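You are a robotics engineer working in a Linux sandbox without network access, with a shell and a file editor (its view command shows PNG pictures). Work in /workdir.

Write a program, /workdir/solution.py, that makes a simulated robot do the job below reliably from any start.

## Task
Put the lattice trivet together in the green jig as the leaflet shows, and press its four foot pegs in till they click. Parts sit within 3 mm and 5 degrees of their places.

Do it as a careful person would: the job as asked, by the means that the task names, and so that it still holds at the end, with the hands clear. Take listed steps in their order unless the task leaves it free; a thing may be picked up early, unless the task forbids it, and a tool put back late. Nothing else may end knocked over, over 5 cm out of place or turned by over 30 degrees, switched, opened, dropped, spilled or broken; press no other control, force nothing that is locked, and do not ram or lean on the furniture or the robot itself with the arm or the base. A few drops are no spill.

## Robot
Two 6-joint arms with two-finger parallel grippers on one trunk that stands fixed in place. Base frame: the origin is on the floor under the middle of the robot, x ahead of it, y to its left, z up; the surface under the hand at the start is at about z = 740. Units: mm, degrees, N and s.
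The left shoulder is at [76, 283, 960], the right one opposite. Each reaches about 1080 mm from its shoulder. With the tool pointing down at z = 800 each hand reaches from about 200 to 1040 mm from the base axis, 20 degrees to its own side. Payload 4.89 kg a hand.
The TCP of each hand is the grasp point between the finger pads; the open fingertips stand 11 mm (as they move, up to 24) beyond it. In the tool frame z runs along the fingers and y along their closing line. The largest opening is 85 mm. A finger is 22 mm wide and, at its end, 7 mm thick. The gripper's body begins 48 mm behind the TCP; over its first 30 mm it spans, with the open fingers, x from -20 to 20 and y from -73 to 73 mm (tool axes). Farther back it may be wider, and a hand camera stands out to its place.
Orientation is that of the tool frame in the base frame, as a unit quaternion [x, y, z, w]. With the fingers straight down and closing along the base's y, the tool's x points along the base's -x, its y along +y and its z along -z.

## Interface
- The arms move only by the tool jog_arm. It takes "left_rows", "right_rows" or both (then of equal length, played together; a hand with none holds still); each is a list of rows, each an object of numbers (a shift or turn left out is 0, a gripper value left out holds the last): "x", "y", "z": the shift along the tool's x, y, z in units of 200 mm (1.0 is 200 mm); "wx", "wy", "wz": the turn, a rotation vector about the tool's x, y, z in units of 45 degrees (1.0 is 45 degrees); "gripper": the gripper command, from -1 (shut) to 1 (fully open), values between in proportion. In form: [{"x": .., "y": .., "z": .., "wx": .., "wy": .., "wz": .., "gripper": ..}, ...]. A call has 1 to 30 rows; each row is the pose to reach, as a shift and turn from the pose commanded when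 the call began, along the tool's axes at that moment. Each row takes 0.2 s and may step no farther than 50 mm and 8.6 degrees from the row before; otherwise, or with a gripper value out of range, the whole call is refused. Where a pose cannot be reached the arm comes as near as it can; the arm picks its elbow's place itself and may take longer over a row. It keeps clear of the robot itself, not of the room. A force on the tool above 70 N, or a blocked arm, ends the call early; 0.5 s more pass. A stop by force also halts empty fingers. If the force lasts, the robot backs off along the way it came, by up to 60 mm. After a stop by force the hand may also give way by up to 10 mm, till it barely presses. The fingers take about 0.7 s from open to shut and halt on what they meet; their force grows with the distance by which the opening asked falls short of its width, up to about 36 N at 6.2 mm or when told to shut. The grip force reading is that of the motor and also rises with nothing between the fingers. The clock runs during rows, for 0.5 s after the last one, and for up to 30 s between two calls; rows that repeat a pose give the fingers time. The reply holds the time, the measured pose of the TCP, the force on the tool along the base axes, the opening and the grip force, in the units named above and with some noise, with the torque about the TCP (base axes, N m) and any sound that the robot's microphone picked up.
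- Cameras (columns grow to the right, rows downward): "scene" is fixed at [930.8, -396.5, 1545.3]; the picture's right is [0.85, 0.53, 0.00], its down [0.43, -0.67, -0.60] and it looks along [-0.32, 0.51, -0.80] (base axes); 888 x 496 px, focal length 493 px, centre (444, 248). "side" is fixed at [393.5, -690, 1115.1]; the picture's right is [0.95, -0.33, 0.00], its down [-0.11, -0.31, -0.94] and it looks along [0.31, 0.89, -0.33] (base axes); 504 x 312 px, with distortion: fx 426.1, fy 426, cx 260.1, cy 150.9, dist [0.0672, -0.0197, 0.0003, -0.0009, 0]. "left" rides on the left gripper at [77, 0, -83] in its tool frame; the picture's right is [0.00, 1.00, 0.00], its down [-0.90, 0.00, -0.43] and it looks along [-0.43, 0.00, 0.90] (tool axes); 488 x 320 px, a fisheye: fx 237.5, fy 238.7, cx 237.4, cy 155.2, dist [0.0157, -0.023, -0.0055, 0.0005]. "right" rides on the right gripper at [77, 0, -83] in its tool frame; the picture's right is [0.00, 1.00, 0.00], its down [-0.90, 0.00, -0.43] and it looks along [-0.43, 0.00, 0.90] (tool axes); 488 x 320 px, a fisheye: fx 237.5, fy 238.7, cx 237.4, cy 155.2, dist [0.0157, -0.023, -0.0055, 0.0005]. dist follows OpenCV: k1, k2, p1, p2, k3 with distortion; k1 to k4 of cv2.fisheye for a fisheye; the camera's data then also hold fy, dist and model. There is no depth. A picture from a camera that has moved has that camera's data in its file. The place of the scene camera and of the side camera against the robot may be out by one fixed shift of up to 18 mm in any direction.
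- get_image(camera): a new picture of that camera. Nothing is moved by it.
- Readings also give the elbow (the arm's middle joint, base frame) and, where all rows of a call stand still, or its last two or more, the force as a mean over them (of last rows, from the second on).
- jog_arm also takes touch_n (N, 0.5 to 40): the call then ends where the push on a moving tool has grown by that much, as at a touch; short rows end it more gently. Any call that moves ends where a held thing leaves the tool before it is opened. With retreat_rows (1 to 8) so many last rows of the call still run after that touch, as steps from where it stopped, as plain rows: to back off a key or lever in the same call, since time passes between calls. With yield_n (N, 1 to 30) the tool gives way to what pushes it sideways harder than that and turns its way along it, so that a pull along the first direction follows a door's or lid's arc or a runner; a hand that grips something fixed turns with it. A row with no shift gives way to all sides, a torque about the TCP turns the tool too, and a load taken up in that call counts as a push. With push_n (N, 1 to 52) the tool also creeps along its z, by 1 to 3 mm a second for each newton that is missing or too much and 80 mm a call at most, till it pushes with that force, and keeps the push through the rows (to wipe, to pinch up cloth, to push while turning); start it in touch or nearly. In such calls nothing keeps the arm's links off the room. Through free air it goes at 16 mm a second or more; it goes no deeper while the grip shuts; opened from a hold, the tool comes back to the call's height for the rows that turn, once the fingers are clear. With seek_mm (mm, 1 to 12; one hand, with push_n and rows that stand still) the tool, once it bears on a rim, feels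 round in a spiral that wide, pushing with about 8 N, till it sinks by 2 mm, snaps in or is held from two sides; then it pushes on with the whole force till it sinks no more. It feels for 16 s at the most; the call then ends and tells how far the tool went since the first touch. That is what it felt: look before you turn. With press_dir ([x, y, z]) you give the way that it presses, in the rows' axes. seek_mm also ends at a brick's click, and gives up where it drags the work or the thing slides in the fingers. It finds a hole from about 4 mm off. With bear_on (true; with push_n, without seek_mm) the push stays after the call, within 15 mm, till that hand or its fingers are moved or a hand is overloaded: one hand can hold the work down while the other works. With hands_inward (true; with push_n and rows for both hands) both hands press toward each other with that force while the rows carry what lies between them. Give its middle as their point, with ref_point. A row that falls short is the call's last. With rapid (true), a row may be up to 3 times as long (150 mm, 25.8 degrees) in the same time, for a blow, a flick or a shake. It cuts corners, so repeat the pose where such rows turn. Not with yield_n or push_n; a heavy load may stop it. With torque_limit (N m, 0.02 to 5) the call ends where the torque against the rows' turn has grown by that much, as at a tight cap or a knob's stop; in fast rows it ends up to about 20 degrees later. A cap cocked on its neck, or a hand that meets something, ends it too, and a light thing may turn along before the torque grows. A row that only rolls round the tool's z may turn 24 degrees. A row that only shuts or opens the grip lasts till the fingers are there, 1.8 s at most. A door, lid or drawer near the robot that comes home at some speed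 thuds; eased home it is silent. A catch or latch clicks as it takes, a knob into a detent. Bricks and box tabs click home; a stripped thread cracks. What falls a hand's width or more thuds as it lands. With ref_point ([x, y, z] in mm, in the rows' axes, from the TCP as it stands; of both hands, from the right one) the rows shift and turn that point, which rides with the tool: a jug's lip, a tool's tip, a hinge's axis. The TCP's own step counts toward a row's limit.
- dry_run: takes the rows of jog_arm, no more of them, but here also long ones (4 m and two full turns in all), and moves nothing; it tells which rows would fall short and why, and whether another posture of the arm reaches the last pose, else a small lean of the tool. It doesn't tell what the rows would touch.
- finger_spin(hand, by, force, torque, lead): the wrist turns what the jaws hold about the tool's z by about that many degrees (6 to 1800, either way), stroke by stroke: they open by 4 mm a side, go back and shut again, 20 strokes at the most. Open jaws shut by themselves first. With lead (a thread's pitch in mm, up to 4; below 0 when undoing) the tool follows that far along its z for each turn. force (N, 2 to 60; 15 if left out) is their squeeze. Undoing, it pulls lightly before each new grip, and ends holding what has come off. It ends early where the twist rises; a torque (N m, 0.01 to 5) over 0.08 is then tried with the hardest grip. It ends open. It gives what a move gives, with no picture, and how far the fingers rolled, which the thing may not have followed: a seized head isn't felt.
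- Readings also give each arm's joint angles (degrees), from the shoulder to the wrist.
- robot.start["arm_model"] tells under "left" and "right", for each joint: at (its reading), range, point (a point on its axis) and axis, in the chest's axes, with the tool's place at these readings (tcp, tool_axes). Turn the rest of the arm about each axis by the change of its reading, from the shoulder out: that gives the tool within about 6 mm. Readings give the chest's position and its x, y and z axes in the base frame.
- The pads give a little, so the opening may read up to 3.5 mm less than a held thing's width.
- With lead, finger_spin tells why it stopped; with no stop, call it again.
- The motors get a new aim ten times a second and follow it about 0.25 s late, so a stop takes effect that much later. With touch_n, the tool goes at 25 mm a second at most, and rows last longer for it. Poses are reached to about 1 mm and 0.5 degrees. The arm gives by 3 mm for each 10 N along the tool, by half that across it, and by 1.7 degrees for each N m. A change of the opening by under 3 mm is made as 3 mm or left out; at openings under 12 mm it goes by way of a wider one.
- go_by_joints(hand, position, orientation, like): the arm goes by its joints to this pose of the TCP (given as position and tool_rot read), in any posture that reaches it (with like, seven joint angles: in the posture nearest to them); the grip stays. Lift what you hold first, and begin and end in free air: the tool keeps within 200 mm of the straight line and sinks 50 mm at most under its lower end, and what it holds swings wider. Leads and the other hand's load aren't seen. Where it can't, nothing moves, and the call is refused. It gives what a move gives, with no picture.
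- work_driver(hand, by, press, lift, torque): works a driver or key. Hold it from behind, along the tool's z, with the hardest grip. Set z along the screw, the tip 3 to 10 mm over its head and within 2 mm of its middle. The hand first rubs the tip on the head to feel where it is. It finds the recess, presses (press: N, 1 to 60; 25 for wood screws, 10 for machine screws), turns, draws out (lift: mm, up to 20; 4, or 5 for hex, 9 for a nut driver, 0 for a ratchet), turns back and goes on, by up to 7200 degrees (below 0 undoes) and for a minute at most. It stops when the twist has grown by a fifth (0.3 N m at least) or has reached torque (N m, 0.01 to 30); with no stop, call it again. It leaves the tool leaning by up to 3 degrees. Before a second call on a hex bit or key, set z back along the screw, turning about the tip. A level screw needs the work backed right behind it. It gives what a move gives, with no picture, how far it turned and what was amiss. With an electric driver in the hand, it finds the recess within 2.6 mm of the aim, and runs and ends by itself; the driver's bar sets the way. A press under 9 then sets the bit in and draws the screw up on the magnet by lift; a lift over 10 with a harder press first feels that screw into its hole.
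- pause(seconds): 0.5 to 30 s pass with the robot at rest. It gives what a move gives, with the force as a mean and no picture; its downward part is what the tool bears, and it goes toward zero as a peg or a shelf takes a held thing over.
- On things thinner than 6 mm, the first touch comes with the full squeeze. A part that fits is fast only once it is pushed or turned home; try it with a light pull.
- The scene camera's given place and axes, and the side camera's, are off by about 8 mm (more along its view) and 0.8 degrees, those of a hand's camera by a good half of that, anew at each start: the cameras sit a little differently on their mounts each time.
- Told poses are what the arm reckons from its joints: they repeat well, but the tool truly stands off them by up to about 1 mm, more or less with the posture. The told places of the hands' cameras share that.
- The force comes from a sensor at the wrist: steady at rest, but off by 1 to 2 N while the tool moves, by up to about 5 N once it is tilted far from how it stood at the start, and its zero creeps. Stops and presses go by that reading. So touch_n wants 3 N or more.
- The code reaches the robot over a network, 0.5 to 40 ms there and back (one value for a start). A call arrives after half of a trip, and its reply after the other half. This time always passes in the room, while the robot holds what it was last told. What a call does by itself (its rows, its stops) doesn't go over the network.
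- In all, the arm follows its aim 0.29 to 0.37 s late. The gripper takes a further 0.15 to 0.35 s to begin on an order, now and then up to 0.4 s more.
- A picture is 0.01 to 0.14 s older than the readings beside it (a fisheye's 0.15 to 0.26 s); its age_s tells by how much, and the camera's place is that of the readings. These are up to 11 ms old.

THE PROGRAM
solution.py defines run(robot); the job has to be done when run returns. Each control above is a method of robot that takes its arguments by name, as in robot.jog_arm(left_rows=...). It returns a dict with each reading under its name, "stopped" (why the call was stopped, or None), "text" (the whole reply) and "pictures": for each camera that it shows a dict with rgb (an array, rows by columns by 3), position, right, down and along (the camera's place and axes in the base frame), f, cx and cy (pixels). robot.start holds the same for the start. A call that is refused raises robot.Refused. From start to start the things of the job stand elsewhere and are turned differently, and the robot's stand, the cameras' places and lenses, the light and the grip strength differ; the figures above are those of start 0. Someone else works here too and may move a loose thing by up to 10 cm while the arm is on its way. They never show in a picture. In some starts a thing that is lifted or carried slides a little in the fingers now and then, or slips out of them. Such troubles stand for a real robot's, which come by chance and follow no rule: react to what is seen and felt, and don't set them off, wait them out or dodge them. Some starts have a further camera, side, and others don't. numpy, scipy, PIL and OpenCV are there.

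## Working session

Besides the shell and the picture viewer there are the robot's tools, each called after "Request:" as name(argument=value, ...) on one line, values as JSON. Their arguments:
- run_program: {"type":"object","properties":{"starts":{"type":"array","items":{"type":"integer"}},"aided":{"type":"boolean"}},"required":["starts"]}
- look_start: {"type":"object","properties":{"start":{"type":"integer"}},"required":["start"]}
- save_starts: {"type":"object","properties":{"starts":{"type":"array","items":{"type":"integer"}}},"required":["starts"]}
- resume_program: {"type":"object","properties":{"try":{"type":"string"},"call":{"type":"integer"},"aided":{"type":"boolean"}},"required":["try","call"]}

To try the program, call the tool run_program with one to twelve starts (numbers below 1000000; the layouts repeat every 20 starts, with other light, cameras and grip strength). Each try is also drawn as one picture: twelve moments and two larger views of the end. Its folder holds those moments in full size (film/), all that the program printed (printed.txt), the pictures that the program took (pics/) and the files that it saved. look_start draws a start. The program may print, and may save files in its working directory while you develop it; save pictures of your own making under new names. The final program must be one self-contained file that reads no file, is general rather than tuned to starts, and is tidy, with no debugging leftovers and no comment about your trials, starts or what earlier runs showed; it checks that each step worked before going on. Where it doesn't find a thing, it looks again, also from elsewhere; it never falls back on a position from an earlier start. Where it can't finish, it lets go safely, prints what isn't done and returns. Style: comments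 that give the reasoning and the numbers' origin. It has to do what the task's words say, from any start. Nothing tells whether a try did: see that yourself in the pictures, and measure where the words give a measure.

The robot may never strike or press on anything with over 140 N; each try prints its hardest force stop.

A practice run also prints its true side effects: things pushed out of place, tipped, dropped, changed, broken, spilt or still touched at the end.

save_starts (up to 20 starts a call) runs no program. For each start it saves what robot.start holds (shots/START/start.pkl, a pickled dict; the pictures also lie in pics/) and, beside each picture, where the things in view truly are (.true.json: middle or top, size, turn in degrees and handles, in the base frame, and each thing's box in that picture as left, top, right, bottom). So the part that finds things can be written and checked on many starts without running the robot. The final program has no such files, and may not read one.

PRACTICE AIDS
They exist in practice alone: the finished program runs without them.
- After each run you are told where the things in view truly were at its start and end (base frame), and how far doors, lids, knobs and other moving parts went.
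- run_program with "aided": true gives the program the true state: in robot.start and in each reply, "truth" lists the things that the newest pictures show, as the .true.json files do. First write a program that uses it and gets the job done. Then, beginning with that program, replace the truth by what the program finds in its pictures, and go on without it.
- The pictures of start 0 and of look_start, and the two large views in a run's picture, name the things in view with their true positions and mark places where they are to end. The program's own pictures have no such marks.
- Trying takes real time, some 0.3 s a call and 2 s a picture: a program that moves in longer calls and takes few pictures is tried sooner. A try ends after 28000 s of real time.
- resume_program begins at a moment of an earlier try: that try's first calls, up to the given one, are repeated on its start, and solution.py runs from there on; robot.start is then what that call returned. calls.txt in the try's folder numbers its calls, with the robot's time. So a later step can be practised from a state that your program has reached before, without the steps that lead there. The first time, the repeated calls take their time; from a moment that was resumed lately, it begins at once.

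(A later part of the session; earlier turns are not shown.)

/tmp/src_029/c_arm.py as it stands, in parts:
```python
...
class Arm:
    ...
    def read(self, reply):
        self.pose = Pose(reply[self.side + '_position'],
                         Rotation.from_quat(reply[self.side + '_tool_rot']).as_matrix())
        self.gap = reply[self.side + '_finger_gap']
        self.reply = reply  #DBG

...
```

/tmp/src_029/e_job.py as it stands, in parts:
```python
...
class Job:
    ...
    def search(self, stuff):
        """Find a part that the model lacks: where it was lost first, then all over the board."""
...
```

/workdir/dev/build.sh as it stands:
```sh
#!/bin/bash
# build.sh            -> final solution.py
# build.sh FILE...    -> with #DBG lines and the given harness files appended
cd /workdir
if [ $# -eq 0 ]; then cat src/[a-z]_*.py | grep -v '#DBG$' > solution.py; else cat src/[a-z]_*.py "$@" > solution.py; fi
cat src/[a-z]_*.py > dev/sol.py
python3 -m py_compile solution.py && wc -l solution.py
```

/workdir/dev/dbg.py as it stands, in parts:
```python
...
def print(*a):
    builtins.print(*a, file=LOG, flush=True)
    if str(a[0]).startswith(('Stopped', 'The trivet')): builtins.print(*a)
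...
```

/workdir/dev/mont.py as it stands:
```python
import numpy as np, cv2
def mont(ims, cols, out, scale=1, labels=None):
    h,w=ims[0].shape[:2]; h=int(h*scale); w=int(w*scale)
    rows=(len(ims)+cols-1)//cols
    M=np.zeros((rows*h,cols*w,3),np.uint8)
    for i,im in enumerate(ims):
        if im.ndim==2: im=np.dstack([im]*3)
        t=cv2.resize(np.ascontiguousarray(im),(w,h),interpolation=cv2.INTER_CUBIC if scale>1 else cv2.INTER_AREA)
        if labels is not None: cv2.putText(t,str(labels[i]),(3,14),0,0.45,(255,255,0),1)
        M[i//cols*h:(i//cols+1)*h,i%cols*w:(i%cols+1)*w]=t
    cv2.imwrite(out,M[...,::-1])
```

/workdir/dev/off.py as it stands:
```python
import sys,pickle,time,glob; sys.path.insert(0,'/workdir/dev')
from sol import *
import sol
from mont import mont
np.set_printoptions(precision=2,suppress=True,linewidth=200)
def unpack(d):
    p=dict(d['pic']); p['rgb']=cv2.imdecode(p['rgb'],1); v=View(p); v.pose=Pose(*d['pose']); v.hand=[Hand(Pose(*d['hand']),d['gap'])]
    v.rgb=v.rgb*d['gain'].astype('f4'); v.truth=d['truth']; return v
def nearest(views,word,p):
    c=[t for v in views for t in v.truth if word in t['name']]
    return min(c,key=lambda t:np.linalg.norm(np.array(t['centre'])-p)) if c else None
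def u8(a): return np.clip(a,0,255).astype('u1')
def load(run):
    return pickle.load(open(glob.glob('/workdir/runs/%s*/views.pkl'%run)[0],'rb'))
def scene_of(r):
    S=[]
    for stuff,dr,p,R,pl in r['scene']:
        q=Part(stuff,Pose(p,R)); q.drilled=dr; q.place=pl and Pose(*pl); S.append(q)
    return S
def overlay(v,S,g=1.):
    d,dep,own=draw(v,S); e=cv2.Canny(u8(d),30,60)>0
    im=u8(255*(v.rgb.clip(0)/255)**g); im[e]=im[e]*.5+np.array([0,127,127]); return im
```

```bash
cd /workdir; dev/build.sh dev/dbg.py
```

```text
1854 solution.py
```

Request:
run_program(starts=[209,211], aided=true)

```text
start 209: the program ran to its end; ended at 933 s after 434 calls; force stops 0; side effects: none; picture: runs/030_start209/film.png
truly, at the start (base frame, mm): drilled walnut slat middle [646.0, 365.0, 769.0], turned -88.0 degrees; drilled maple slat middle [702.0, -125.0, 769.0], turned -92.0 degrees; plain walnut slat middle [590.0, 365.0, 769.0], turned -89.0 degrees; plain maple slat middle [758.0, -125.0, 769.0], turned -91.0 degrees; plain walnut slat middle [758.0, 365.0, 769.0], turned -91.0 degrees; plain maple slat middle [646.0, -125.0, 769.0], turned -89.0 degrees; drilled walnut slat middle [702.0, 365.0, 769.0], turned -92.0 degrees; drilled maple slat middle [590.0, -125.0, 769.0], turned -88.0 degrees; foot peg middle [808.0, 195.0, 774.0], turned -90.0 degrees; foot peg middle [808.0, 145.0, 774.0], turned -90.0 degrees; foot peg middle [808.0, 95.0, 774.0], turned -90.0 degrees; foot peg middle [808.0, 45.0, 774.0], turned -90.0 degrees; trivet jig middle [653.0, 120.0, 766.0], turned -90.0 degrees; trivet kit board middle [695.0, 120.0, 757.0], turned -90.0 degrees
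truly, at the end (base frame, mm): drilled walnut slat middle [584.0, 121.0, 778.0], turned -91.0 degrees; drilled maple slat middle [653.0, 189.0, 777.0], turned 179.0 degrees; plain walnut slat middle [629.0, 120.0, 777.0], turned -90.0 degrees; plain maple slat middle [652.0, 97.0, 777.0], turned 179.0 degrees; plain walnut slat middle [675.0, 120.0, 777.0], turned -90.0 degrees; plain maple slat middle [653.0, 143.0, 777.0], turned -1.0 degrees; drilled walnut slat middle [722.0, 120.0, 778.0], turned -91.0 degrees; drilled maple slat middle [652.0, 51.0, 777.0], turned -1.0 degrees; foot peg middle [722.0, 189.0, 785.0], turned -91.0 degrees; foot peg middle [583.0, 52.0, 785.0], turned -91.0 degrees; foot peg middle [584.0, 190.0, 785.0], turned -12.0 degrees; foot peg middle [721.0, 51.0, 785.0], turned -91.0 degrees; oak drawer pull middle [405.0, -590.0, 754.0], turned 87.0 degrees; walnut candle block middle [485.0, -600.0, 754.0], turned 98.0 degrees; beech door wedge middle [570.0, -590.0, 754.0], turned 94.0 degrees; trivet jig middle [653.0, 120.0, 766.0], turned -90.0 degrees
The trivet is together and its four pegs are home.

start 211: the program ran to its end; ended at 844 s after 411 calls; force stops 0; side effects: none; picture: runs/030_start211/film.png
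truly, at the start (base frame, mm): drilled walnut slat middle [746.0, 365.0, 769.0], turned -88.0 degrees; drilled maple slat middle [802.0, -125.0, 769.0], turned -92.0 degrees; plain walnut slat middle [690.0, 365.0, 769.0], turned -89.0 degrees; plain maple slat middle [858.0, -125.0, 769.0], turned -91.0 degrees; plain walnut slat middle [858.0, 365.0, 769.0], turned -91.0 degrees; plain maple slat middle [746.0, -125.0, 769.0], turned -89.0 degrees; drilled walnut slat middle [802.0, 365.0, 769.0], turned -92.0 degrees; drilled maple slat middle [690.0, -125.0, 769.0], turned -88.0 degrees; foot peg middle [908.0, 195.0, 774.0], turned -90.0 degrees; foot peg middle [908.0, 145.0, 774.0], turned -90.0 degrees; foot peg middle [908.0, 95.0, 774.0], turned -90.0 degrees; foot peg middle [908.0, 45.0, 774.0], turned -90.0 degrees; trivet jig middle [753.0, 120.0, 766.0], turned -90.0 degrees; trivet kit board middle [795.0, 120.0, 757.0], turned -90.0 degrees
truly, at the end (base frame, mm): drilled walnut slat middle [685.0, 119.0, 778.0], turned -90.0 degrees; drilled maple slat middle [754.0, 188.0, 777.0], turned 180.0 degrees; plain walnut slat middle [731.0, 119.0, 777.0], turned -90.0 degrees; plain maple slat middle [754.0, 96.0, 777.0], turned 180.0 degrees; plain walnut slat middle [777.0, 119.0, 777.0], turned -90.0 degrees; plain maple slat middle [754.0, 142.0, 777.0], turned 0.0 degrees; drilled walnut slat middle [823.0, 119.0, 778.0], turned -90.0 degrees; drilled maple slat middle [754.0, 50.0, 777.0], turned 0.0 degrees; foot peg middle [823.0, 188.0, 785.0], turned -90.0 degrees; foot peg middle [685.0, 50.0, 785.0], turned -90.0 degrees; foot peg middle [823.0, 50.0, 785.0], turned -90.0 degrees; foot peg middle [685.0, 188.0, 785.0], turned -11.0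 degrees; oak drawer pull middle [505.0, -590.0, 754.0], turned 87.0 degrees; walnut candle block middle [585.0, -600.0, 754.0], turned 98.0 degrees; beech door wedge middle [670.0, -590.0, 754.0], turned 94.0 degrees
The trivet is together and its four pegs are home.
```

```bash
cd /workdir; cp /tmp/solution_029.py solution.py; grep -v "touch\|press \|route\|  jig\|locate\|heard" runs/030_start209/log.txt | cut -c1-190 | sed -n 1,110p
```

```text
        [view 0]
        [view 1]
        [view 2]
        [view 3]
        [view 4]
        [view 5]
calib left [ -5.5  -1.   -1.9  -0.3   0.1  -0.  653.  120.  772.2   0.1] 5 rms 0.10
        [view 6]
        [view 7]
        [view 8]
    identify walnut 0.99 816/1253 @[-62. 245.  -4.] tilt 0 err [ 0.2 -0.3 -0.4] tt 0 roll -0 -0.018371979044844538
    identify walnut 0.99 2735/3827 @[105. 245.  -3.] tilt 1 err [0.  0.1 0.2] tt 0 roll -1 -0.010095399472027948
    identify walnut 0.91 2102/3522 @[ 49. 245.  -3.] tilt 0 err [ 0.  -0.   0.3] tt 0 roll -0 0.7155392177341845
    identify walnut 0.82 1759/3391 @[ -7. 245.  -3.] tilt 0 err [ 0.  -0.1  0.3] tt 0 roll 0 0.7235125509134719
    identify peg 0.90 62/179 @[156.  75.   2.] tilt 5 err [0.6 0.1 0.1] tt 0 roll 1 False
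    identify peg 0.92 61/193 @[155.  25.   2.] tilt 3 err [-0.2  0.4 -0.2] tt 0 roll 2 False
        [view 9]
        [view 10]
        [view 11]
        [view 12]
        [view 13]
calib right [  2.6   3.4  -3.4   0.2   0.2  -0.3 653.  120.2 772.1  -0. ] 5 rms 0.15
        [view 14]
        [view 15]
        [view 16]
    identify maple 0.82 2080/3302 @[  -7. -245.   -4.] tilt 1 err [-0.   0.1 -0.5] tt 0 roll -1 0.000317443032355126
    identify maple 0.81 1889/3772 @[ 105. -245.   -3.] tilt 0 err [-0.1  0.2 -0.2] tt 0 roll -0 -0.002534860015539499
    identify maple 0.92 2036/3475 @[  49. -245.   -3.] tilt 0 err [-0.1  0.1 -0.2] tt 0 roll 0 1.101313134537916
    identify maple 0.82 846/1221 @[ -63. -245.   -3.] tilt 0 err [-0.1 -0.1 -0.2] tt 0 roll -0 1.225864447015387
    identify peg 0.92 75/180 @[156. -24.   1.] tilt 6 err [ 0.8  0.8 -0.6] tt 0 roll 4 False
    identify peg 0.92 78/177 @[156. -75.   2.] tilt 5 err [ 0.7  0.5 -0.1] tt 0 roll 0 False
== drilled walnut slat [-69.   0.] time 80.9
        [view 17]
    pick 942/2591 left [-87.8  -0.    0. ] [ 0.  0. 22.] 36 moved [ 0.   0.1 -0.   0.   0.  -0.1] 0.86 @[ -7. 245.  -3.] tilt 0 err [ 0.1 -0.1  0.2] tt 0
    grip 18.0 [-0.3 -0.  22.1] force 19.9
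        [view 18]
      load 1 [ 0.3 -0.1  0. ] [ 0.1  0.  -0.1] 0.72 @[-69.   0.  19.] tilt 0 err [ 0.4 -0.7 -0.5] tt 0 gap 18.0
        [view 19]
      load 1 [ 0. -0.  0.] [ 0.  0. -0.] 0.71 @[-69.   0.  16.] tilt 0 err [ 0.2 -0.6 -0.5] tt 0 gap 18.0
== drilled walnut slat [69.  0.] time 133.0
        [view 20]
    pick 858/2592 left [-92.1  -0.   -0. ] [ 0.  0. 22.] 36 moved [ 0.2 -0.1 -0.   0.  -0.   0.1] 0.87 @[ 49. 245.  -4.] tilt 0 err [0.1 0.2 0.2] tt 0
    grip 18.0 [ 0.1 -0.  21.7] force 20.1
        [view 21]
      load 1 [ 0.2 -0.2  0. ] [ 0.1  0.  -0.2] 0.73 @[69. -0. 20.] tilt 0 err [ 0.1 -0.4  0.1] tt 0 gap 18.0
        [view 22]
      load 1 [-0.  0.  0.] [ 0.   0.  -0.1] 0.79 @[69. -0. 16.] tilt 0 err [ 0.4 -0.4  0.3] tt 0 gap 18.0
== plain walnut slat [-23.   0.] time 173.6
        [view 23]
    pick 1120/2594 left [-89.3  -0.    0. ] [ 0.  0. 22.] 36 moved [-0.4 -0.3 -0.   0.   0.  -0.1] 0.91 @[-63. 246.  -2.] tilt 0 err [-0.1  0.1  0.2] tt 0
    grip 18.0 [ 0.3 -0.  22.2] force 19.8
        [view 24]
      load 1 [ 0.5 -0.1 -0. ] [ 0.  0. -0.] 0.87 @[-23.  -1.  20.] tilt 0 err [ 0.4 -0.1 -0.6] tt 0 gap 18.0
        [view 25]
      load 1 [-0.  -0.1  0. ] [ 0.1  0.  -0. ] 0.84 @[-23.  -0.  16.] tilt 0 err [-0.2 -0.4 -0.4] tt 0 gap 18.0
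== plain walnut slat [23.  0.] time 213.8
        [view 26]
    pick 923/2595 left [-90.8  -0.    0. ] [ 0.  0. 22.] 36 moved [-0.1  0.2 -0.   0.   0.  -0. ] 0.86 @[105. 245.  -3.] tilt 0 err [0.3 0.1 0.2] tt 0
    grip 18.0 [ 0.3 -0.  22.1] force 19.9
        [view 27]
      load 1 [ 0.4 -0.1 -0. ] [ 0.   0.  -0.1] 0.88 @[23. -0. 20.] tilt 0 err [-0.5 -0.7 -0. ] tt 0 gap 18.0
        [view 28]
      load 1 [ 0.  -0.2  0. ] [0. 0. 0.] 0.72 @[23. -1. 16.] tilt 0 err [-0.  -0.4 -0. ] tt 0 gap 18.0
== plain maple slat [ 0. 23.] time 256.5
        [view 29]
    pick 1217/2401 left [-89.3   0.   -0. ] [ 0.  0. 22.] 36 moved [ 0.7  0.3 -0.  -0.  -0.  -0.1] 1.00 @[  -8. -245.   -3.] tilt 0 err [ 0.3 -0.6  0.1] tt 0
    grip 18.0 [-0.  -0.  21.8] force 19.8
the plain maple slat slipped out of the fingers; trying again
        [view 30]
        [view 31]
        [view 32]
        [view 33]
        [view 34]
    spots [('0.90', array([  -3., -131.,    5.])), ('0.15', array([ 189., -120.,   12.])), ('0.14', array([ 165., -124.,   43.])), ('0.11', array([193.,  22.,   6.]))]
    identify maple 0.84 1416/3175 @[  -4. -130.   -3.] tilt 0 err [ 0.3 -0.5  0. ] tt 0 roll -0 0.004325403195631012
== plain maple slat [ 0. 23.] time 295.2
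        [view 35]
    pick 1156/2411 left [-2.2  0.  -0. ] [ 0.  0. 24.] 36 moved [ 0.3  0.2 -0.  -0.  -0.  -0. ] 1.00 @[  -3. -130.   -3.] tilt 0 err [ 0.6 -0.3  0.2] tt 0
    grip 18.0 [-0.4 -0.  24. ] force 19.7
        [view 36]
      load 1 [-0.1  0.  -0. ] [-0.  -0.  -0.1] 1.00 @[-0. 23. 35.] tilt 0 err [ 0.1  0.1 -0. ] tt 0 gap 18.0
        [view 37]
      load 1 [-0.  0. -0.] [-0. -0.  0.] 1.00 @[-0. 23. 31.] tilt 0 err [0.1 0.1 0.1] tt 0 gap 18.0
== plain maple slat [  0. -23.] time 357.1
        [view 38]
    pick 1180/2316 right [89.1  0.   0. ] [ 0.  0. 22.] 36 moved [-0.3  0.2  0.  -0.   0.  -0.2] 0.99 @[ 103. -245.   -3.] tilt 0 err [0.1 0.5 0.1] tt 0
    grip 18.0 [ 1.3 -0.  21.3] force 20.3
        [view 39]
      load 1 [-0.4  0.  -0. ] [ 0.  -0.  -0.2] 1.00 @[ -1. -22.  34.] tilt 1 err [-0.1 -0.3 -0.7] tt 0 gap 18.0
        [view 40]
      load 1 [-0.2 -0.   0. ] [ 0. -0. -0.] 1.00 @[ -2. -22.  30.] tilt 1 err [-0.5 -0.2 -0.4] tt 0 gap 18.0
== drilled maple slat [ 0. 69.] time 406.4
        [view 41]
    pick 1140/2316 right [87.6  0.   0. ] [ 0.  0. 22.] 36 moved [ 0.5 -0.2  0.  -0.  -0.  -0.1] 1.00 @[  48. -245.   -3.] tilt 0 err [0.  0.6 0.1] tt 0
    grip 18.0 [-0.3 -0.  21.9] force 20.0
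        [view 42]
      load 1 [-0.3  0.   0. ] [ 0.  0. -0.] 1.00 @[-0. 69. 35.] tilt 0 err [-0.2  0.4 -0.1] tt 0 gap 18.0
        [view 43]
      load 1 [0.1 0.  0. ] [ 0.  0. -0.] 1.00 @[-0. 69. 32.] tilt 0 err [-0.2  0.6 -0.1] tt 0 gap 18.0
== drilled maple slat [  0. -69.] time 456.5
        [view 44]
    pick 1282/2317 right [-87.8   0.    0. ] [ 0.  0. 22.] 36 moved [ 0.2  0.2 -0.   0.  -0.  -0.1] 1.00 @[ -64. -246.   -2.] tilt 0 err [ 0.1 -0.3  0.1] tt 0
    grip 18.0 [-0.3 -0.  22.2] force 20.3
        [view 45]
      load 1 [-0.2  0.1  0. ] [-0.  0. -0.] 1.00 @[ -1. -69.  35.] tilt 0 err [ 0.5  0.4 -0.3] tt 0 gap 18.0
        [view 46]
      load 1 [ 0. -0.  0.] [ 0.  0. -0.] 1.00 @[ -0. -69.  31.] tilt 0 err [ 0.9  0.4 -0.6] tt 0 gap 18.0
== foot peg [ 69. -69.] time 503.9
        [view 47]
    pick 116/226 right [ 0. -0. -0.] [ 0.  0. 19.] 34 moved [ 0.9 -0.3  0.  -0.   0.   0. ] 1.00 @[155. -76.   2.] tilt 0 err [ 0.9  0.2 -0.4] tt 0
```

```bash
cd /workdir; grep  "==\|again\|put down\|hand over\|drag\|identify\|touch [1-9]" runs/030_start211/log.txt | cut -c1-170 | tail -n +13; cat dev/show.py | head -40
```

```text
== drilled walnut slat [-69.   0.] time 79.8
== drilled walnut slat [69.  0.] time 131.2
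== plain walnut slat [-23.   0.] time 171.1
== plain walnut slat [23.  0.] time 211.6
== plain maple slat [ 0. 23.] time 254.3
== plain maple slat [  0. -23.] time 303.1
== drilled maple slat [ 0. 69.] time 352.7
== drilled maple slat [  0. -69.] time 400.9
== foot peg [ 69. -69.] time 447.9
    touch 1 0 15.9 15.7 [-0.5 -0.3] 
    touch 1 2.5 15.9 15.2 [-0.5 -0.6] 
    touch 1 2.5 15.9 14.8 [-0.4 -0.7] 
    touch 2 0 14.8 14.7 [-0.1 -0.8] 
    touch 2 2.5 14.8 14.6 [-0.2 -0.5] 
    touch 2 2.5 14.8 14.4 [-0.2 -0.4] 
    touch 3 0 14.6 14.4 [ 0.1 -0.4] 
    touch 3 2.5 14.6 14.3 [ 0.3 -0.4] 
    touch 3 2.5 14.6 14.2 [ 0.2 -0.4] 
    touch 4 0 15.0 14.9 [ 0.1 -0.6] 
    touch 4 2.5 15.0 14.9 [-0.  0.] 
    touch 4 2.5 15.0 14.8 [-0.3  0.1] 
    touch 5 0 14.5 14.4 [ 0.1 -0.5] 
    touch 5 2.5 14.5 14.4 [0.  0.1] 
    touch 5 2.5 14.5 14.4 [-0.2  0.4] 
the foot peg does not go in; trying again
    put down [ 90. -55.  -0.] [   2. -166.   -1.]
    identify peg 0.85 194/306 @[   2. -172.   -4.] tilt 90 err [ 0.6 -0.9  0.7] tt 90 roll 90 False
== drilled maple slat [  0. -69.] time 649.4
== foot peg [ 69. -69.] time 673.2
== foot peg [-69. -69.] time 705.3
== foot peg [69. 69.] time 741.5
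== foot peg [-69.  69.] time 774.1
from off import *
# show.py run:view ...
ims=[]
for a in sys.argv[1:]:
    run,i=a.split(':'); v=unpack(load(run)[int(i)]['view']); im=u8(255*(v.rgb.clip(0,255)/255)**.8).copy()
    cv2.putText(im,a,(5,15),0,.5,(0,255,255),1); ims.append(im)
while len(ims)%3: ims.append(ims[0]*0)
cv2.imwrite('/tmp/a.png',np.vstack([np.hstack(ims[k:k+3]) for k in range(0,len(ims),3)])[...,::-1])
```

```bash
cd /workdir; awk '/== foot peg/{f=1} f' runs/030_start211/log.txt | cut -c1-170 | sed -n 1,48p
```

```text
== foot peg [ 69. -69.] time 447.9
        [view 41]
    pick 118/234 left [ 0.1 10.  -0. ] [-3.3  0.  18.7] 34 moved [ 0.3  0.9  0.  -0.   0.   0.1] 0.89 @[155. -75.   1.] tilt 0 err [0.7 0.4 0.8] tt 0
    grip 16.0 [-1.3 -0.  18.8] force 21.0
    route [array([156., -75.,  34.]), array([134., -73.,  34.]), array([113., -72.,  42.]), array([ 91., -70.,  48.]), array([ 69., -69.,  48.])]
        [view 42]
      jig [ 0.1  0.1 -0.4 -0.  -0.1  0.1] 0.92
      load 1 [0.4 0.1 0. ] [ 0.  0. -0.] 0.56 @[ 68. -70.  40.] tilt 0 err [0.6 0.4 0.7] tt 0 gap 16.0
        [view 43]
      jig [-0.2  0.  -0.2 -0.1 -0.1  0. ] 0.92
      load 1 [ 0.1 -0.  -0. ] [ 0. -0.  0.] 0.55 @[ 68. -70.  36.] tilt 0 err [0.5 0.4 0.8] tt 0 gap 16.0
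    touch 0 0 16.1 16.0 [-1. -1.] 
    touch 0 2.5 16.1 15.3 [-0.7 -0.6] 
    touch 0 2.5 16.1 14.8 [-0.5 -0.8] 
        [view 44]
      jig [-0.   0.1 -0.6  0.   0.1 -0.1] 0.94
      load 1 [1.5 0.1 0. ] [ 0.  0. -0.] 0.52 @[ 69. -69.  36.] tilt 0 err [ 2.9 -0.2 -1. ] tt 7 gap 16.0
      load 1 [0.9 0.  0.6] [0.  3.5 0. ] 0.54 @[ 68. -69.  37.] tilt 4 err [ 1.8 -0.2 -0.4] tt 7 gap 16.0
    touch 1 0 15.9 15.7 [-0.5 -0.3] 
    touch 1 2.5 15.9 15.2 [-0.5 -0.6] 
    touch 1 2.5 15.9 14.8 [-0.4 -0.7] 
        [view 45]
      jig [ 0.   0.1 -0.5  0.   0.1 -0. ] 0.93
      load 1 [ 0.8 -0.   0. ] [-0.  0.  0.] 0.53 @[ 69. -69.  36.] tilt 0 err [ 3.5  0.  -2.1] tt 6 gap 16.0
      load 1 [ 0.3 -0.1  0.4] [-0.   4.3 -0. ] 0.57 @[ 68. -69.  37.] tilt 4 err [ 2.4 -0.  -1.6] tt 6 gap 16.0
    touch 2 0 14.8 14.7 [-0.1 -0.8] 
    touch 2 2.5 14.8 14.6 [-0.2 -0.5] 
    touch 2 2.5 14.8 14.4 [-0.2 -0.4] 
        [view 46]
      jig [-0.1  0.1 -0.6 -0.   0.1 -0. ] 0.94
      load 1 [0.4 0.1 0. ] [ 0.  0. -0.] 0.47 @[ 70. -69.  36.] tilt 0 err [ 3.5  0.5 -2.4] tt 6 gap 15.7
      load 1 [0.3 0.1 0.3] [ 0.   0.5 -0. ] 0.51 @[ 70. -69.  36.] tilt 1 err [ 3.3  0.5 -2.1] tt 6 gap 15.7
    touch 3 0 14.6 14.4 [ 0.1 -0.4] 
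    touch 3 2.5 14.6 14.3 [ 0.3 -0.4] 
    touch 3 2.5 14.6 14.2 [ 0.2 -0.4] 
        [view 47]
      jig [-0.3 -0.1 -0.6  0.   0.1 -0. ] 0.94
      load 1 [ 0.2 -0.1  0. ] [0. 0. 0.] 0.47 @[ 68. -69.  36.] tilt 0 err [ 4.   0.2 -2.2] tt 5 gap 15.7
      load 1 [-0.4 -0.1  0.2] [0.  4.8 0. ] 0.61 @[ 66. -69.  36.] tilt 5 err [ 2.7  0.2 -1.9] tt 5 gap 15.7
    touch 4 0 15.0 14.9 [ 0.1 -0.6] 
    touch 4 2.5 15.0 14.9 [-0.  0.] 
    touch 4 2.5 15.0 14.8 [-0.3  0.1] 
        [view 48]
      jig [ 0.4 -0.4 -0.7 -0.1 -0.  -0. ] 0.93
      load 1 [0.6 0.  0. ] [ 0.  0. -0.] 0.96 @[ 69. -67.  36.] tilt 0 err [ 3.6 -0.4 -1.3] tt 1 gap 15.7
      load 1 [-0.  -0.   0.6] [ 0.   2.2 -0. ] 0.96 @[ 68. -67.  36.] tilt 2 err [ 2.5 -0.4 -0.8] tt 1 gap 15.7
    touch 5 0 14.5 14.4 [ 0.1 -0.5] 
    touch 5 2.5 14.5 14.4 [0.  0.1] 
```

```bash
cd /workdir; awk '/== foot peg/{f=1} f' runs/030_start209/log.txt | grep -v "route\|  jig\|heard\|view" | cut -c1-170 | sed -n 1,80p
```

```text
== foot peg [ 69. -69.] time 503.9
    pick 116/226 right [ 0. -0. -0.] [ 0.  0. 19.] 34 moved [ 0.9 -0.3  0.  -0.   0.   0. ] 1.00 @[155. -76.   2.] tilt 0 err [ 0.9  0.2 -0.4] tt 0
    grip 15.9 [-0.1 -0.  18.9] force 19.6
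      load 1 [-0.4  0.1 -0. ] [ 0. -0. -0.] 0.93 @[ 69. -69.  40.] tilt 0 err [ 0.1 -0.2 -1.1] tt 0 gap 15.9
      load 1 [ 0.2 -0.  -0. ] [ 0. -0.  0.] 0.91 @[ 69. -69.  36.] tilt 0 err [ 0.3 -0.5  0. ] tt 0 gap 15.9
    touch 0 0 9.5 4.7 [-0.1  0.2] 
    press 0.4 0.0 [-3.1, -1.1, 17.1] None
== foot peg [-69. -69.] time 535.8
    pick 111/228 left [ 0.1 -0.  -0. ] [ 0.  0. 19.] 34 moved [ 0.5 -0.1  0.  -0.   0.   0.1] 1.00 @[154. -26.   2.] tilt 0 err [ 0.7  0.1 -0.4] tt 0
    grip 15.9 [-0.4 -0.  19.6] force 19.7
      load 1 [0.1 0.2 0. ] [ 0.  0. -0.] 0.97 @[-69. -69.  40.] tilt 0 err [ 1.   0.5 -0.6] tt 1 gap 15.9
      load 1 [ 0.  0. -0.] [ 0. -0. -0.] 0.93 @[-69. -69.  36.] tilt 0 err [ 0.9  0.3 -0.5] tt 1 gap 15.9
    touch 0 0 16.1 16.0 [-0.7 -0.6] 
    touch 0 2.5 16.1 14.8 [ 0.1 -0.4] 
    touch 0 2.5 16.1 13.9 [ 0.3 -0.6] 
      load 1 [1.2 0.1 0. ] [ 0.  0. -0.] 0.95 @[-67. -70.  37.] tilt 0 err [ 3.   0.  -2.6] tt 13 gap 15.9
      load 1 [0.8 0.1 0.5] [ 0.  1. -0.] 0.90 @[-68. -70.  37.] tilt 1 err [ 2.5  0.  -2.1] tt 13 gap 15.9
    touch 1 0 15.3 15.1 [-0.  -0.4] 
    touch 1 2.5 15.3 14.5 [ 0.1 -0.2] 
    touch 1 2.5 15.3 14.2 [ 0.1 -0.2] 
      load 1 [0.5 0.  0. ] [ 0.  0. -0.] 0.93 @[-68. -70.  36.] tilt 0 err [ 3.3  0.5 -2.2] tt 12 gap 15.6
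      load 1 [ 0.2 -0.   0.4] [ 0.  1. -0.] 0.93 @[-68. -70.  36.] tilt 1 err [ 2.9  0.5 -1.8] tt 12 gap 15.6
    touch 2 0 14.7 14.5 [-0.   0.3] 
    touch 2 2.5 14.7 14.1 [ 0.6 -0. ] 
    touch 2 2.5 14.7 13.9 [ 0.4 -0. ] 
      load 1 [0.5 0.1 0. ] [ 0.  0. -0.] 0.91 @[-68. -69.  36.] tilt 0 err [ 4.   0.7 -3.5] tt 11 gap 15.6
      load 1 [0.  0.  0.6] [ 0.   0.9 -0. ] 0.91 @[-69. -70.  36.] tilt 1 err [ 3.4  0.7 -2.9] tt 11 gap 15.6
    touch 3 0 14.4 14.3 [ 0.6 -0.4] 
    touch 3 2.5 14.4 14.2 [ 0.6 -0.3] 
    touch 3 2.5 14.4 14.1 [ 0.9 -0.4] 
      load 1 [ 0.1 -0.1  0. ] [0. 0. 0.] 0.88 @[-70. -68.  36.] tilt 0 err [ 4.   0.6 -3. ] tt 9 gap 15.6
      load 1 [-0.2 -0.   0.4] [ 0.   1.1 -0. ] 0.90 @[-71. -68.  36.] tilt 1 err [ 3.6  0.6 -2.6] tt 9 gap 15.6
    touch 4 0 14.3 14.2 [ 0.2 -0.5] 
    touch 4 2.5 14.3 14.1 [ 0.3 -0.2] 
    touch 4 2.5 14.3 14.1 [ 0.3 -0.1] 
      load 1 [ 0.1 -0.1  0. ] [ 0.  0. -0.] 0.83 @[-69. -68.  35.] tilt 0 err [ 3.3  0.2 -2.9] tt 9 gap 15.6
      load 1 [-0.3 -0.   0.5] [ 0.   1.9 -0. ] 0.81 @[-69. -68.  36.] tilt 2 err [ 2.7  0.3 -2.4] tt 9 gap 15.6
    touch 5 0 14.1 13.9 [0.7 0.1] 
    touch 5 2.5 14.1 14.0 [ 1.1 -0. ] 
    touch 5 2.5 14.1 13.9 [ 0.9 -0.2] 
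the foot peg does not go in; trying again
    put down [ 90. -55.   0.] [  10. -214.    3.]
    spots [('0.78', array([  11., -212.,   -2.])), ('0.26', array([ -58., -108.,    5.])), ('0.26', array([-104.,  -64.,    5.])), ('0.23', array([  64., -107.,    5.]))]
    spots [('0.81', array([  11., -210.,   -2.])), ('0.11', array([  11., -228.,   -2.]))]
    identify peg 0.83 189/307 @[  11. -218.   -4.] tilt 90 err [-0.1 -0.8  0. ] tt 90 roll 90 False
== drilled maple slat [  0. -69.] time 753.7
    press 0.2 0.0 [-1.4, -0.4, 10.0] None
    press 0.4 0.0 [0.9, 1.6, 4.6] None
== foot peg [-69. -69.] time 775.8
    pick 108/226 left [ 0.3 -0.  -0. ] [ 0.  0. 19.] 34 moved [ 0.8  0.1  0.  -0.   0.   0.3] 0.98 @[156.  26.   2.] tilt 0 err [ 0.3  0.1 -0.3] tt 0
    grip 16.4 [-0.1 -0.  19.7] force 20.0
      load 1 [0.3 0.5 0. ] [0. 0. 0.] 0.84 @[-69. -70.  41.] tilt 0 err [ 0.3  0.5 -1. ] tt 3 gap 16.4
      load 1 [0.2 0.2 0. ] [ 0. -0. -0.] 0.74 @[-69. -69.  36.] tilt 0 err [ 0.9  0.3 -1.1] tt 3 gap 16.4
    touch 0 0 9.7 6.2 [ 0.3 -0.4] 
    press 0.8 0.0 [-1.5, 1.6, 16.7] None
== foot peg [69. 69.] time 817.5
    pick 85/226 left [ 0.3 -0.  -0. ] [ 0.  0. 19.] 34 moved [ 0.6  0.3  0.  -0.   0.   0.3] 0.87 @[156.  75.   2.] tilt 0 err [ 0.4  0.3 -0.3] tt 0
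    grip 15.9 [ 0.3 -0.  18.7] force 19.6
      load 1 [ 0. -0.  0.] [-0.  0.  0.] 0.95 @[69. 69. 39.] tilt 0 err [ 0.3 -0.2 -0.7] tt 1 gap 15.9
      load 1 [0. 0. 0.] [-0. -0.  0.] 0.98 @[69. 68. 36.] tilt 0 err [ 0.1 -0.2 -0.2] tt 1 gap 15.9
    touch 0 0 5.1 5.1 [ 0.1 -0.5] 
    press 0.2 0.0 [-4.0, 2.0, 15.4] None
== foot peg [-69.  69.] time 850.9
    pick 190/308 left [ 90.3 -50.   -0. ] [-18.7   0.   13. ] 34 moved [-0.  -0.2 -0.3 -1.8  0.  -0. ] 0.85 @[  11. -218.   -5.] tilt 90 err [ 0.3 -1.1 -1.1] tt 90
    grip 15.6 [-6.  -0.  21.4] force 19.6
      load 1 [0.1 0.2 0. ] [-0.  0. -0.] 0.87 @[  11. -218.   20.] tilt 90 err [-0.4 -0.5 -0.8] tt 90 gap 15.6
      load 1 [0.4 0.1 0.8] [-0.   2.3 -0. ] 0.87 @[  11. -217.   21.] tilt 92 err [-0.3 -0.2  0.4] tt 90 gap 15.6
      load 1 [-1.1 -0.2 -0. ] [0. 0. 0.] 0.84 @[-69.  69.  39.] tilt 0 err [ 0.3 -0.6  2.1] tt 1 gap 15.6
      load 1 [ 0.6 -0.   0. ] [0. 0. 0.] 0.79 @[-69.  69.  37.] tilt 0 err [ 0.1 -0.5  2.6] tt 1 gap 15.6
    touch 0 0 8.4 8.3 [ 0.3 -0.4] 
    touch 0 2.5 8.4 7.7 [ 0.2 -0.4] 
    touch 0 2.5 8.4 7.3 [ 0.2 -0.1] 
    press 0.8 0.0 [-2.6, 0.4, 16.5] None
The trivet is together and its four pegs are home.
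```

```bash
cd /workdir; cat > dev/pegs.py <<'E'
import glob,re,sys,collections,numpy as np
rows=[]
for d in sorted(sum([glob.glob('/workdir/runs/%s_start*'%r) for r in sys.argv[1:]],[])):
    try: L=open(d+'/log.txt').read().split('\n')
    except: continue
    cur=None
    for l in L:
        if l.startswith('=='):
            cur=dict(d=d.split('/')[-1],what=l[3:l.index('[')].strip(),place=l[l.index('['):l.index(']')+1],t=[],side=None,err=None); rows.append(cur)
        elif cur is not None and l.strip().startswith('pick'):
            w=l.split(); cur['side']=w[2]; cur['ang']=l[l.index('['):l.index(']')+1]
        elif cur is not None and l.strip().startswith('load') and not cur['t'] and 'err' in l:
            cur['err']=np.array(re.search(r'err \[(.*?)\]',l).group(1).split(),float); cur['tt']=l.split('tt')[1].split()[0]
        elif cur is not None and l.strip().startswith('touch'):
            w=l.replace('[',' ').replace(']',' ').split(); cur['t'].append([float(x) for x in w[1:7]])
for kind in ('peg','maple','walnut'):
    R=[r for r in rows if kind in r['what'] and r['t']]
    C=collections.Counter(len(r['t']) for r in R); print(kind,len(R),sorted(C.items()))
    for s in ('left','right'):
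        o=np.array([r['t'][0][4:6] for r in R if r['side']==s]); print('  ',s,len(o),o.mean(0).round(2),o.std(0).round(2))
for r in rows:
    if 'peg' in r['what'] and r['t'] and r['t'][0][3]>13: print(r['d'],r['place'],r['side'],r['ang'],r['err'],r.get('tt'),r['t'][0][2:],len(r['t']),[t[3] for t in r['t']][:5])
E
python3 dev/pegs.py 010 011 012 013 014 016 017 018 019 028 030
```

```text
Traceback (most recent call last):
  File "/workdir/dev/pegs.py", line 15, in <module>
    w=l.replace('[',' ').replace(']',' ').split(); cur['t'].append([float(x) for x in w[1:7]])
                                                                    ~~~~~^^^
ValueError: could not convert string to float: 'of'
```

```bash
cd /workdir; sed -i "s/l.strip().startswith('touch')/re.match(r'\\\\s+touch \\\\d',l)/" dev/pegs.py; python3 dev/pegs.py 012 013 014 016 017 018 019 028 030 | cut -c1-200
```

```text
peg 285 [(1, 255), (2, 19), (3, 7), (4, 1), (9, 1), (18, 2)]
   left 170 [ 0.17 -0.09] [0.32 0.3 ]
   right 115 [0.18 0.08] [0.26 0.25]
maple 297 [(1, 260), (2, 17), (3, 5), (4, 2), (5, 2), (6, 8), (8, 1), (9, 2)]
   left 67 [ 0.07 -0.1 ] [0.26 0.25]
   right 230 [0.18 0.08] [0.34 0.24]
walnut 309 [(1, 308), (2, 1)]
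   left 309 [ 0.13 -0.12] [0.24 0.26]
   right 0 nan nan
012_start65 [ 69. -69.] right [-0.2 -0.  -0. ] [ 1.3  0.1 -1.1] 0 [14.9, 14.8, -0.2, -0.1] 2 [14.8, 4.0]
013_start72 [ 69. -69.] left [ 0. 10. -0.] [ 2.3  0.1 -1.7] 0 [14.7, 14.6, 0.5, -0.3] 2 [14.6, 4.2]
013_start72 [69. 69.] left [-0.3 10.   0. ] [ 2.  -0.1 -1. ] 0 [14.9, 14.8, 0.4, -0.3] 3 [14.8, 8.6, 3.4]
013_start74 [-69. -69.] right [-0.2 -7.2 -0. ] [ 0.7  0.  -0.4] 4 [16.6, 16.5, -0.2, 0.2] 9 [16.5, 14.9, 14.2, 15.7, 14.5]
013_start76 [69. 69.] left [  1.4 -27.7  -0. ] [0.3 0.6 0.1] 4 [16.8, 16.7, 0.3, 0.3] 4 [16.7, 16.2, 10.0, 5.5]
018_start143 [ 69. -69.] right [-0.1 -0.   0. ] [ 1.2  0.3 -3.2] 0 [14.4, 14.3, -0.3, 0.4] 2 [14.3, 3.0]
018_start144 [69. 69.] left [ 0.2 -0.  -0. ] [ 2.   0.5 -0.7] 0 [14.5, 14.4, 0.4, -0.1] 3 [14.4, 8.2, 3.7]
028_start1117 [69. 69.] left [ 0.1 -0.  -0. ] [ 1.2 -0.9 -1.4] 1 [14.5, 14.4, 0.1, 0.2] 2 [14.4, 6.6]
028_start1117 [-69.  69.] left [-0.2 -0.   0. ] [ 1.6 -0.5 -1.9] 0 [14.6, 14.5, 0.4, 0.0] 2 [14.5, 3.8]
028_start1157 [-69.  69.] left [-0.  0. -0.] [ 2.4 -0.  -1.3] 0 [15.2, 15.1, -0.3, -0.4] 2 [15.1, 4.0]
030_start209 [-69. -69.] left [ 0.1 -0.  -0. ] [ 0.9  0.3 -0.5] 1 [16.1, 16.0, -0.7, -0.6] 18 [16.0, 14.8, 13.9, 15.1, 14.5]
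030_start211 [ 69. -69.] left [ 0.1 10.  -0. ] [0.5 0.4 0.8] 0 [16.1, 16.0, -1.0, -1.0] 18 [16.0, 15.3, 14.8, 15.7, 15.2]/workdir/dev/pegs.py:20: RuntimeWarning: Mean of empty slice.
  o=np.array([r['t'][0][4:6] for r in R if r['side']==s]); print('  ',s,len(o),o.mean(0).round(2),o.std(0).round(2))
numpy/_core/_methods.py:144: RuntimeWarning: invalid value encountered in scalar divide
  ret = ret.dtype.type(ret / rcount)
numpy/_core/_methods.py:222: RuntimeWarning: Degrees of freedom <= 0 for slice
  ret = _var(a, axis=axis, dtype=dtype, out=out, ddof=ddof,
numpy/_core/_methods.py:180: RuntimeWarning: invalid value encountered in divide
  arrmean = um.true_divide(arrmean, div, out=arrmean,
numpy/_core/_methods.py:214: RuntimeWarning: invalid value encountered in scalar divide
  ret = ret.dtype.type(ret / rcount)
```

```bash
cd /workdir; ls runs/029_start209/pics/*.png | sed 's/.*\///' | tr '\n' ' '; cat runs/029_start209/pics/040_*.json | head -40; sed -n 1,60p dev/off.py; sed -n 1,30p dev/t12.py
```

```text
000_left.png 000_right.png 000_scene.png 000_side.png 004_left.png 006_left.png 009_left.png 012_left.png 014_left.png 017_left.png 019_left.png 022_left.png 024_left.png 028_right.png 031_right.png 034_right.png 036_right.png 039_right.png 041_right.png 044_right.png 046_right.png 050_left.png 054_left.png 057_left.png 060_left.png 062_left.png 065_left.png 069_left.png 072_left.png 074_left.png 077_left.png 083_left.png 085_left.png 105_left.png 108_left.png 111_left.png 113_left.png 115_left.png 118_left.png 121_left.png 123_left.png 126_left.png 128_left.png 130_left.png 133_left.png 136_left.png 138_left.png 141_left.png 143_left.png 145_left.png 148_left.png 154_left.png 156_left.png 175_left.png 180_left.png 183_left.png 201_left.png 206_left.png 209_left.png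 227_left.png 234_left.png 238_right.png 240_right.png 242_right.png 244_right.png 247_right.png 253_right.png 255_right.png 273_right.png 280_right.png 282_right.png 300_right.png 309_left.png 311_left.png 313_left.png 315_left.png 317_left.png 320_left.png 325_left.png 327_left.png 345_left.png 351_left.png 353_left.png 371_left.png 376_left.png 378_left.png 392_left.png 397_left.png 399_left.png 413_left.png 418_left.png 420_left.png 434_left.png 439_left.png 441_left.png 454_left.png 457_left.png 459_left.png import sys,pickle,time,glob; sys.path.insert(0,'/workdir/dev')
from sol import *
import sol
from mont import mont
np.set_printoptions(precision=2,suppress=True,linewidth=200)
def unpack(d):
    p=dict(d['pic']); p['rgb']=cv2.imdecode(p['rgb'],1); v=View(p); v.pose=Pose(*d['pose']); v.hand=[Hand(Pose(*d['hand']),d['gap'])]
    v.rgb=v.rgb*d['gain'].astype('f4'); v.truth=d['truth']; return v
def nearest(views,word,p):
    c=[t for v in views for t in v.truth if word in t['name']]
    return min(c,key=lambda t:np.linalg.norm(np.array(t['centre'])-p)) if c else None
def u8(a): return np.clip(a,0,255).astype('u1')
def load(run):
    return pickle.load(open(glob.glob('/workdir/runs/%s*/views.pkl'%run)[0],'rb'))
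def scene_of(r):
    S=[]
    for stuff,dr,p,R,pl in r['scene']:
        q=Part(stuff,Pose(p,R)); q.drilled=dr; q.place=pl and Pose(*pl); S.append(q)
    return S
def overlay(v,S,g=1.):
    d,dep,own=draw(v,S); e=cv2.Canny(u8(d),30,60)>0
    im=u8(255*(v.rgb.clip(0)/255)**g); im[e]=im[e]*.5+np.array([0,127,127]); return im
from off import *
import builtins
exec(open('dbg.py').read().split('LOG =')[0].replace('precision=1','precision=1'))
sol.print=print
def job_of(r):
    j=Job.__new__(Job); S=scene_of(r); j.jig=S[0]; j.racks=[p for p in S if p.stuff=='rack']; j.parts=[p for p in S[1:] if p.stuff not in ('rack','board')]
    class A: level=r['level']
    j.arm=A; return j
def redo(R,ids,stuff,half=200):
    j=job_of(R[ids[0]]); V=[unpack(R[i]['view']) for i in ids]; floor=Floor(j.jig,j.scene()); t=time.time()
    c=np.mean([v.pose((0,0,200)) for v in V],0)
    S=spots(V,j.scene(),stuff,j.board()+np.arange(-7,56,6.2),c[:2],(half,half),floor); print(ids,[('%.2f'%s,np.round(j.jig.pose.inv()(p.p))) for s,p in S[:3]],'%.1fs'%(time.time()-t))
    j.identify(V,stuff,S[0][1],True); print('      %.1fs'%(time.time()-t)); return j,V
if __name__=='__main__':
    R=load('010_start22')
    for i in (24,27,30,45,48,51,54): redo(R,[i,i+1,i+2],'walnut')
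    R=load('010_start21')
    redo(R,[18,19,20],'walnut')
    for i in (62,65,70,73): redo(R,[i,i+1,i+2],'peg')cat: 'runs/029_start209/pics/040_*.json': No such file or directory
```

```bash
cd /workdir/runs/029_start209/pics; python3 - <<'E'
import cv2,numpy as np
ids='050 054 057 060 062 065 069 105 108 111 113 115 118 121 133 148'.split()
ims=[]
for i in ids:
    im=cv2.imread(i+'_left.png'); im=np.uint8(255*(im/255.)**.75); cv2.putText(im,i,(5,15),0,.6,(0,255,255),2); ims.append(im)
cv2.imwrite('/tmp/a.png',np.vstack([np.hstack(ims[k:k+4]) for k in range(0,16,4)]))
E
cat 050_left.json | tr -d ' \n' | cut -c1-600
```

```text
{"position":[643.5,441.6,909.4],"right":[0.9993,0.037,0.002],"down":[0.0325,-0.9018,0.4309],"along":[0.0178,-0.4306,-0.9024],"f":237.5,"cx":237.4,"cy":155.2,"fy":238.7,"dist":[0.0157,-0.023,-0.0055,0.0005],"model":"fisheye","age_s":0.212}
```

View /tmp/a.png

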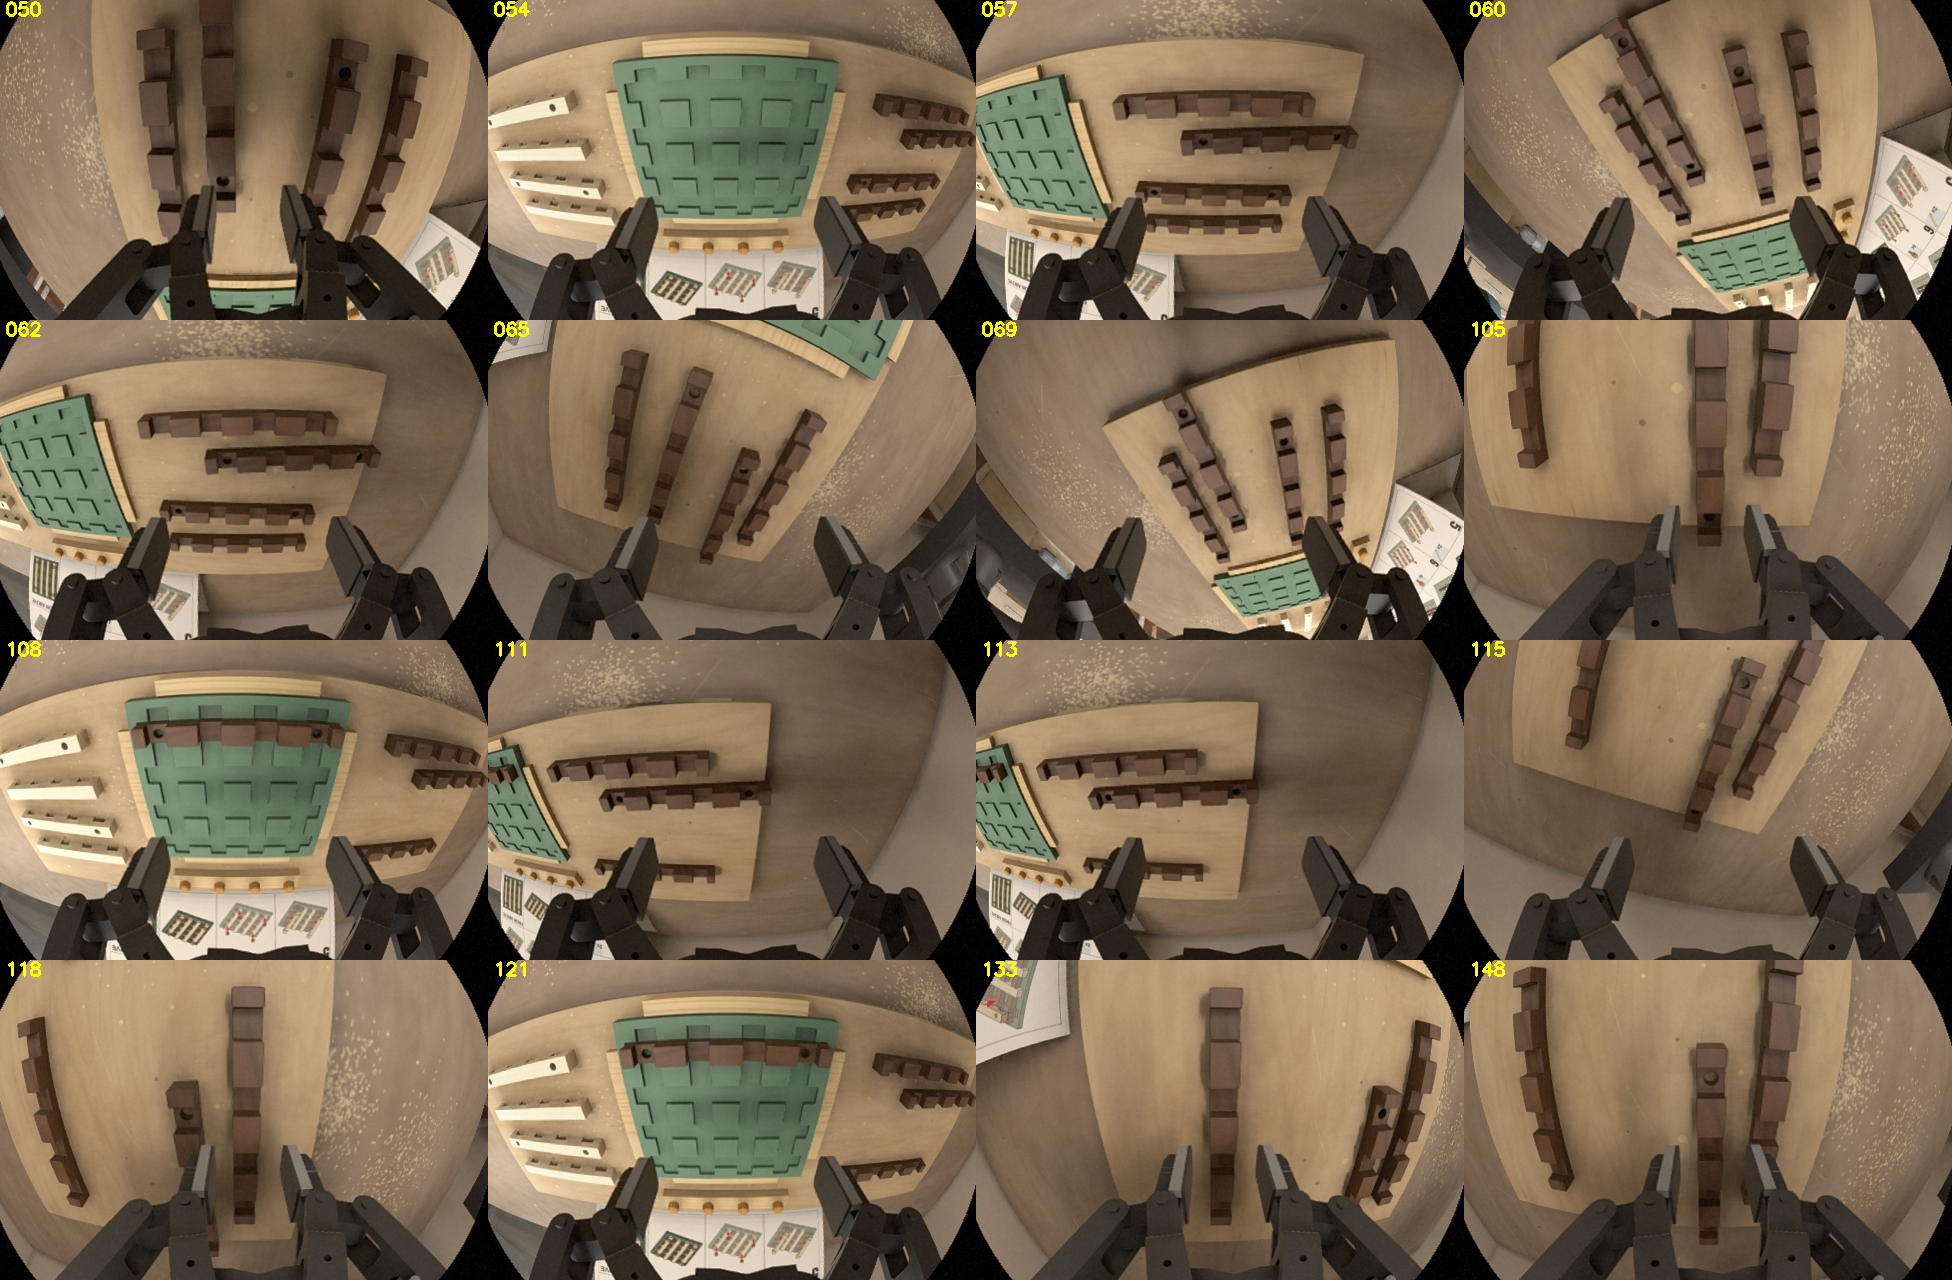

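Request:
save_starts(starts=[209])

```text
shots/209: start.pkl, pics/000_scene.true.json, pics/000_right.true.json, pics/000_left.true.json, pics/000_side.true.json
```

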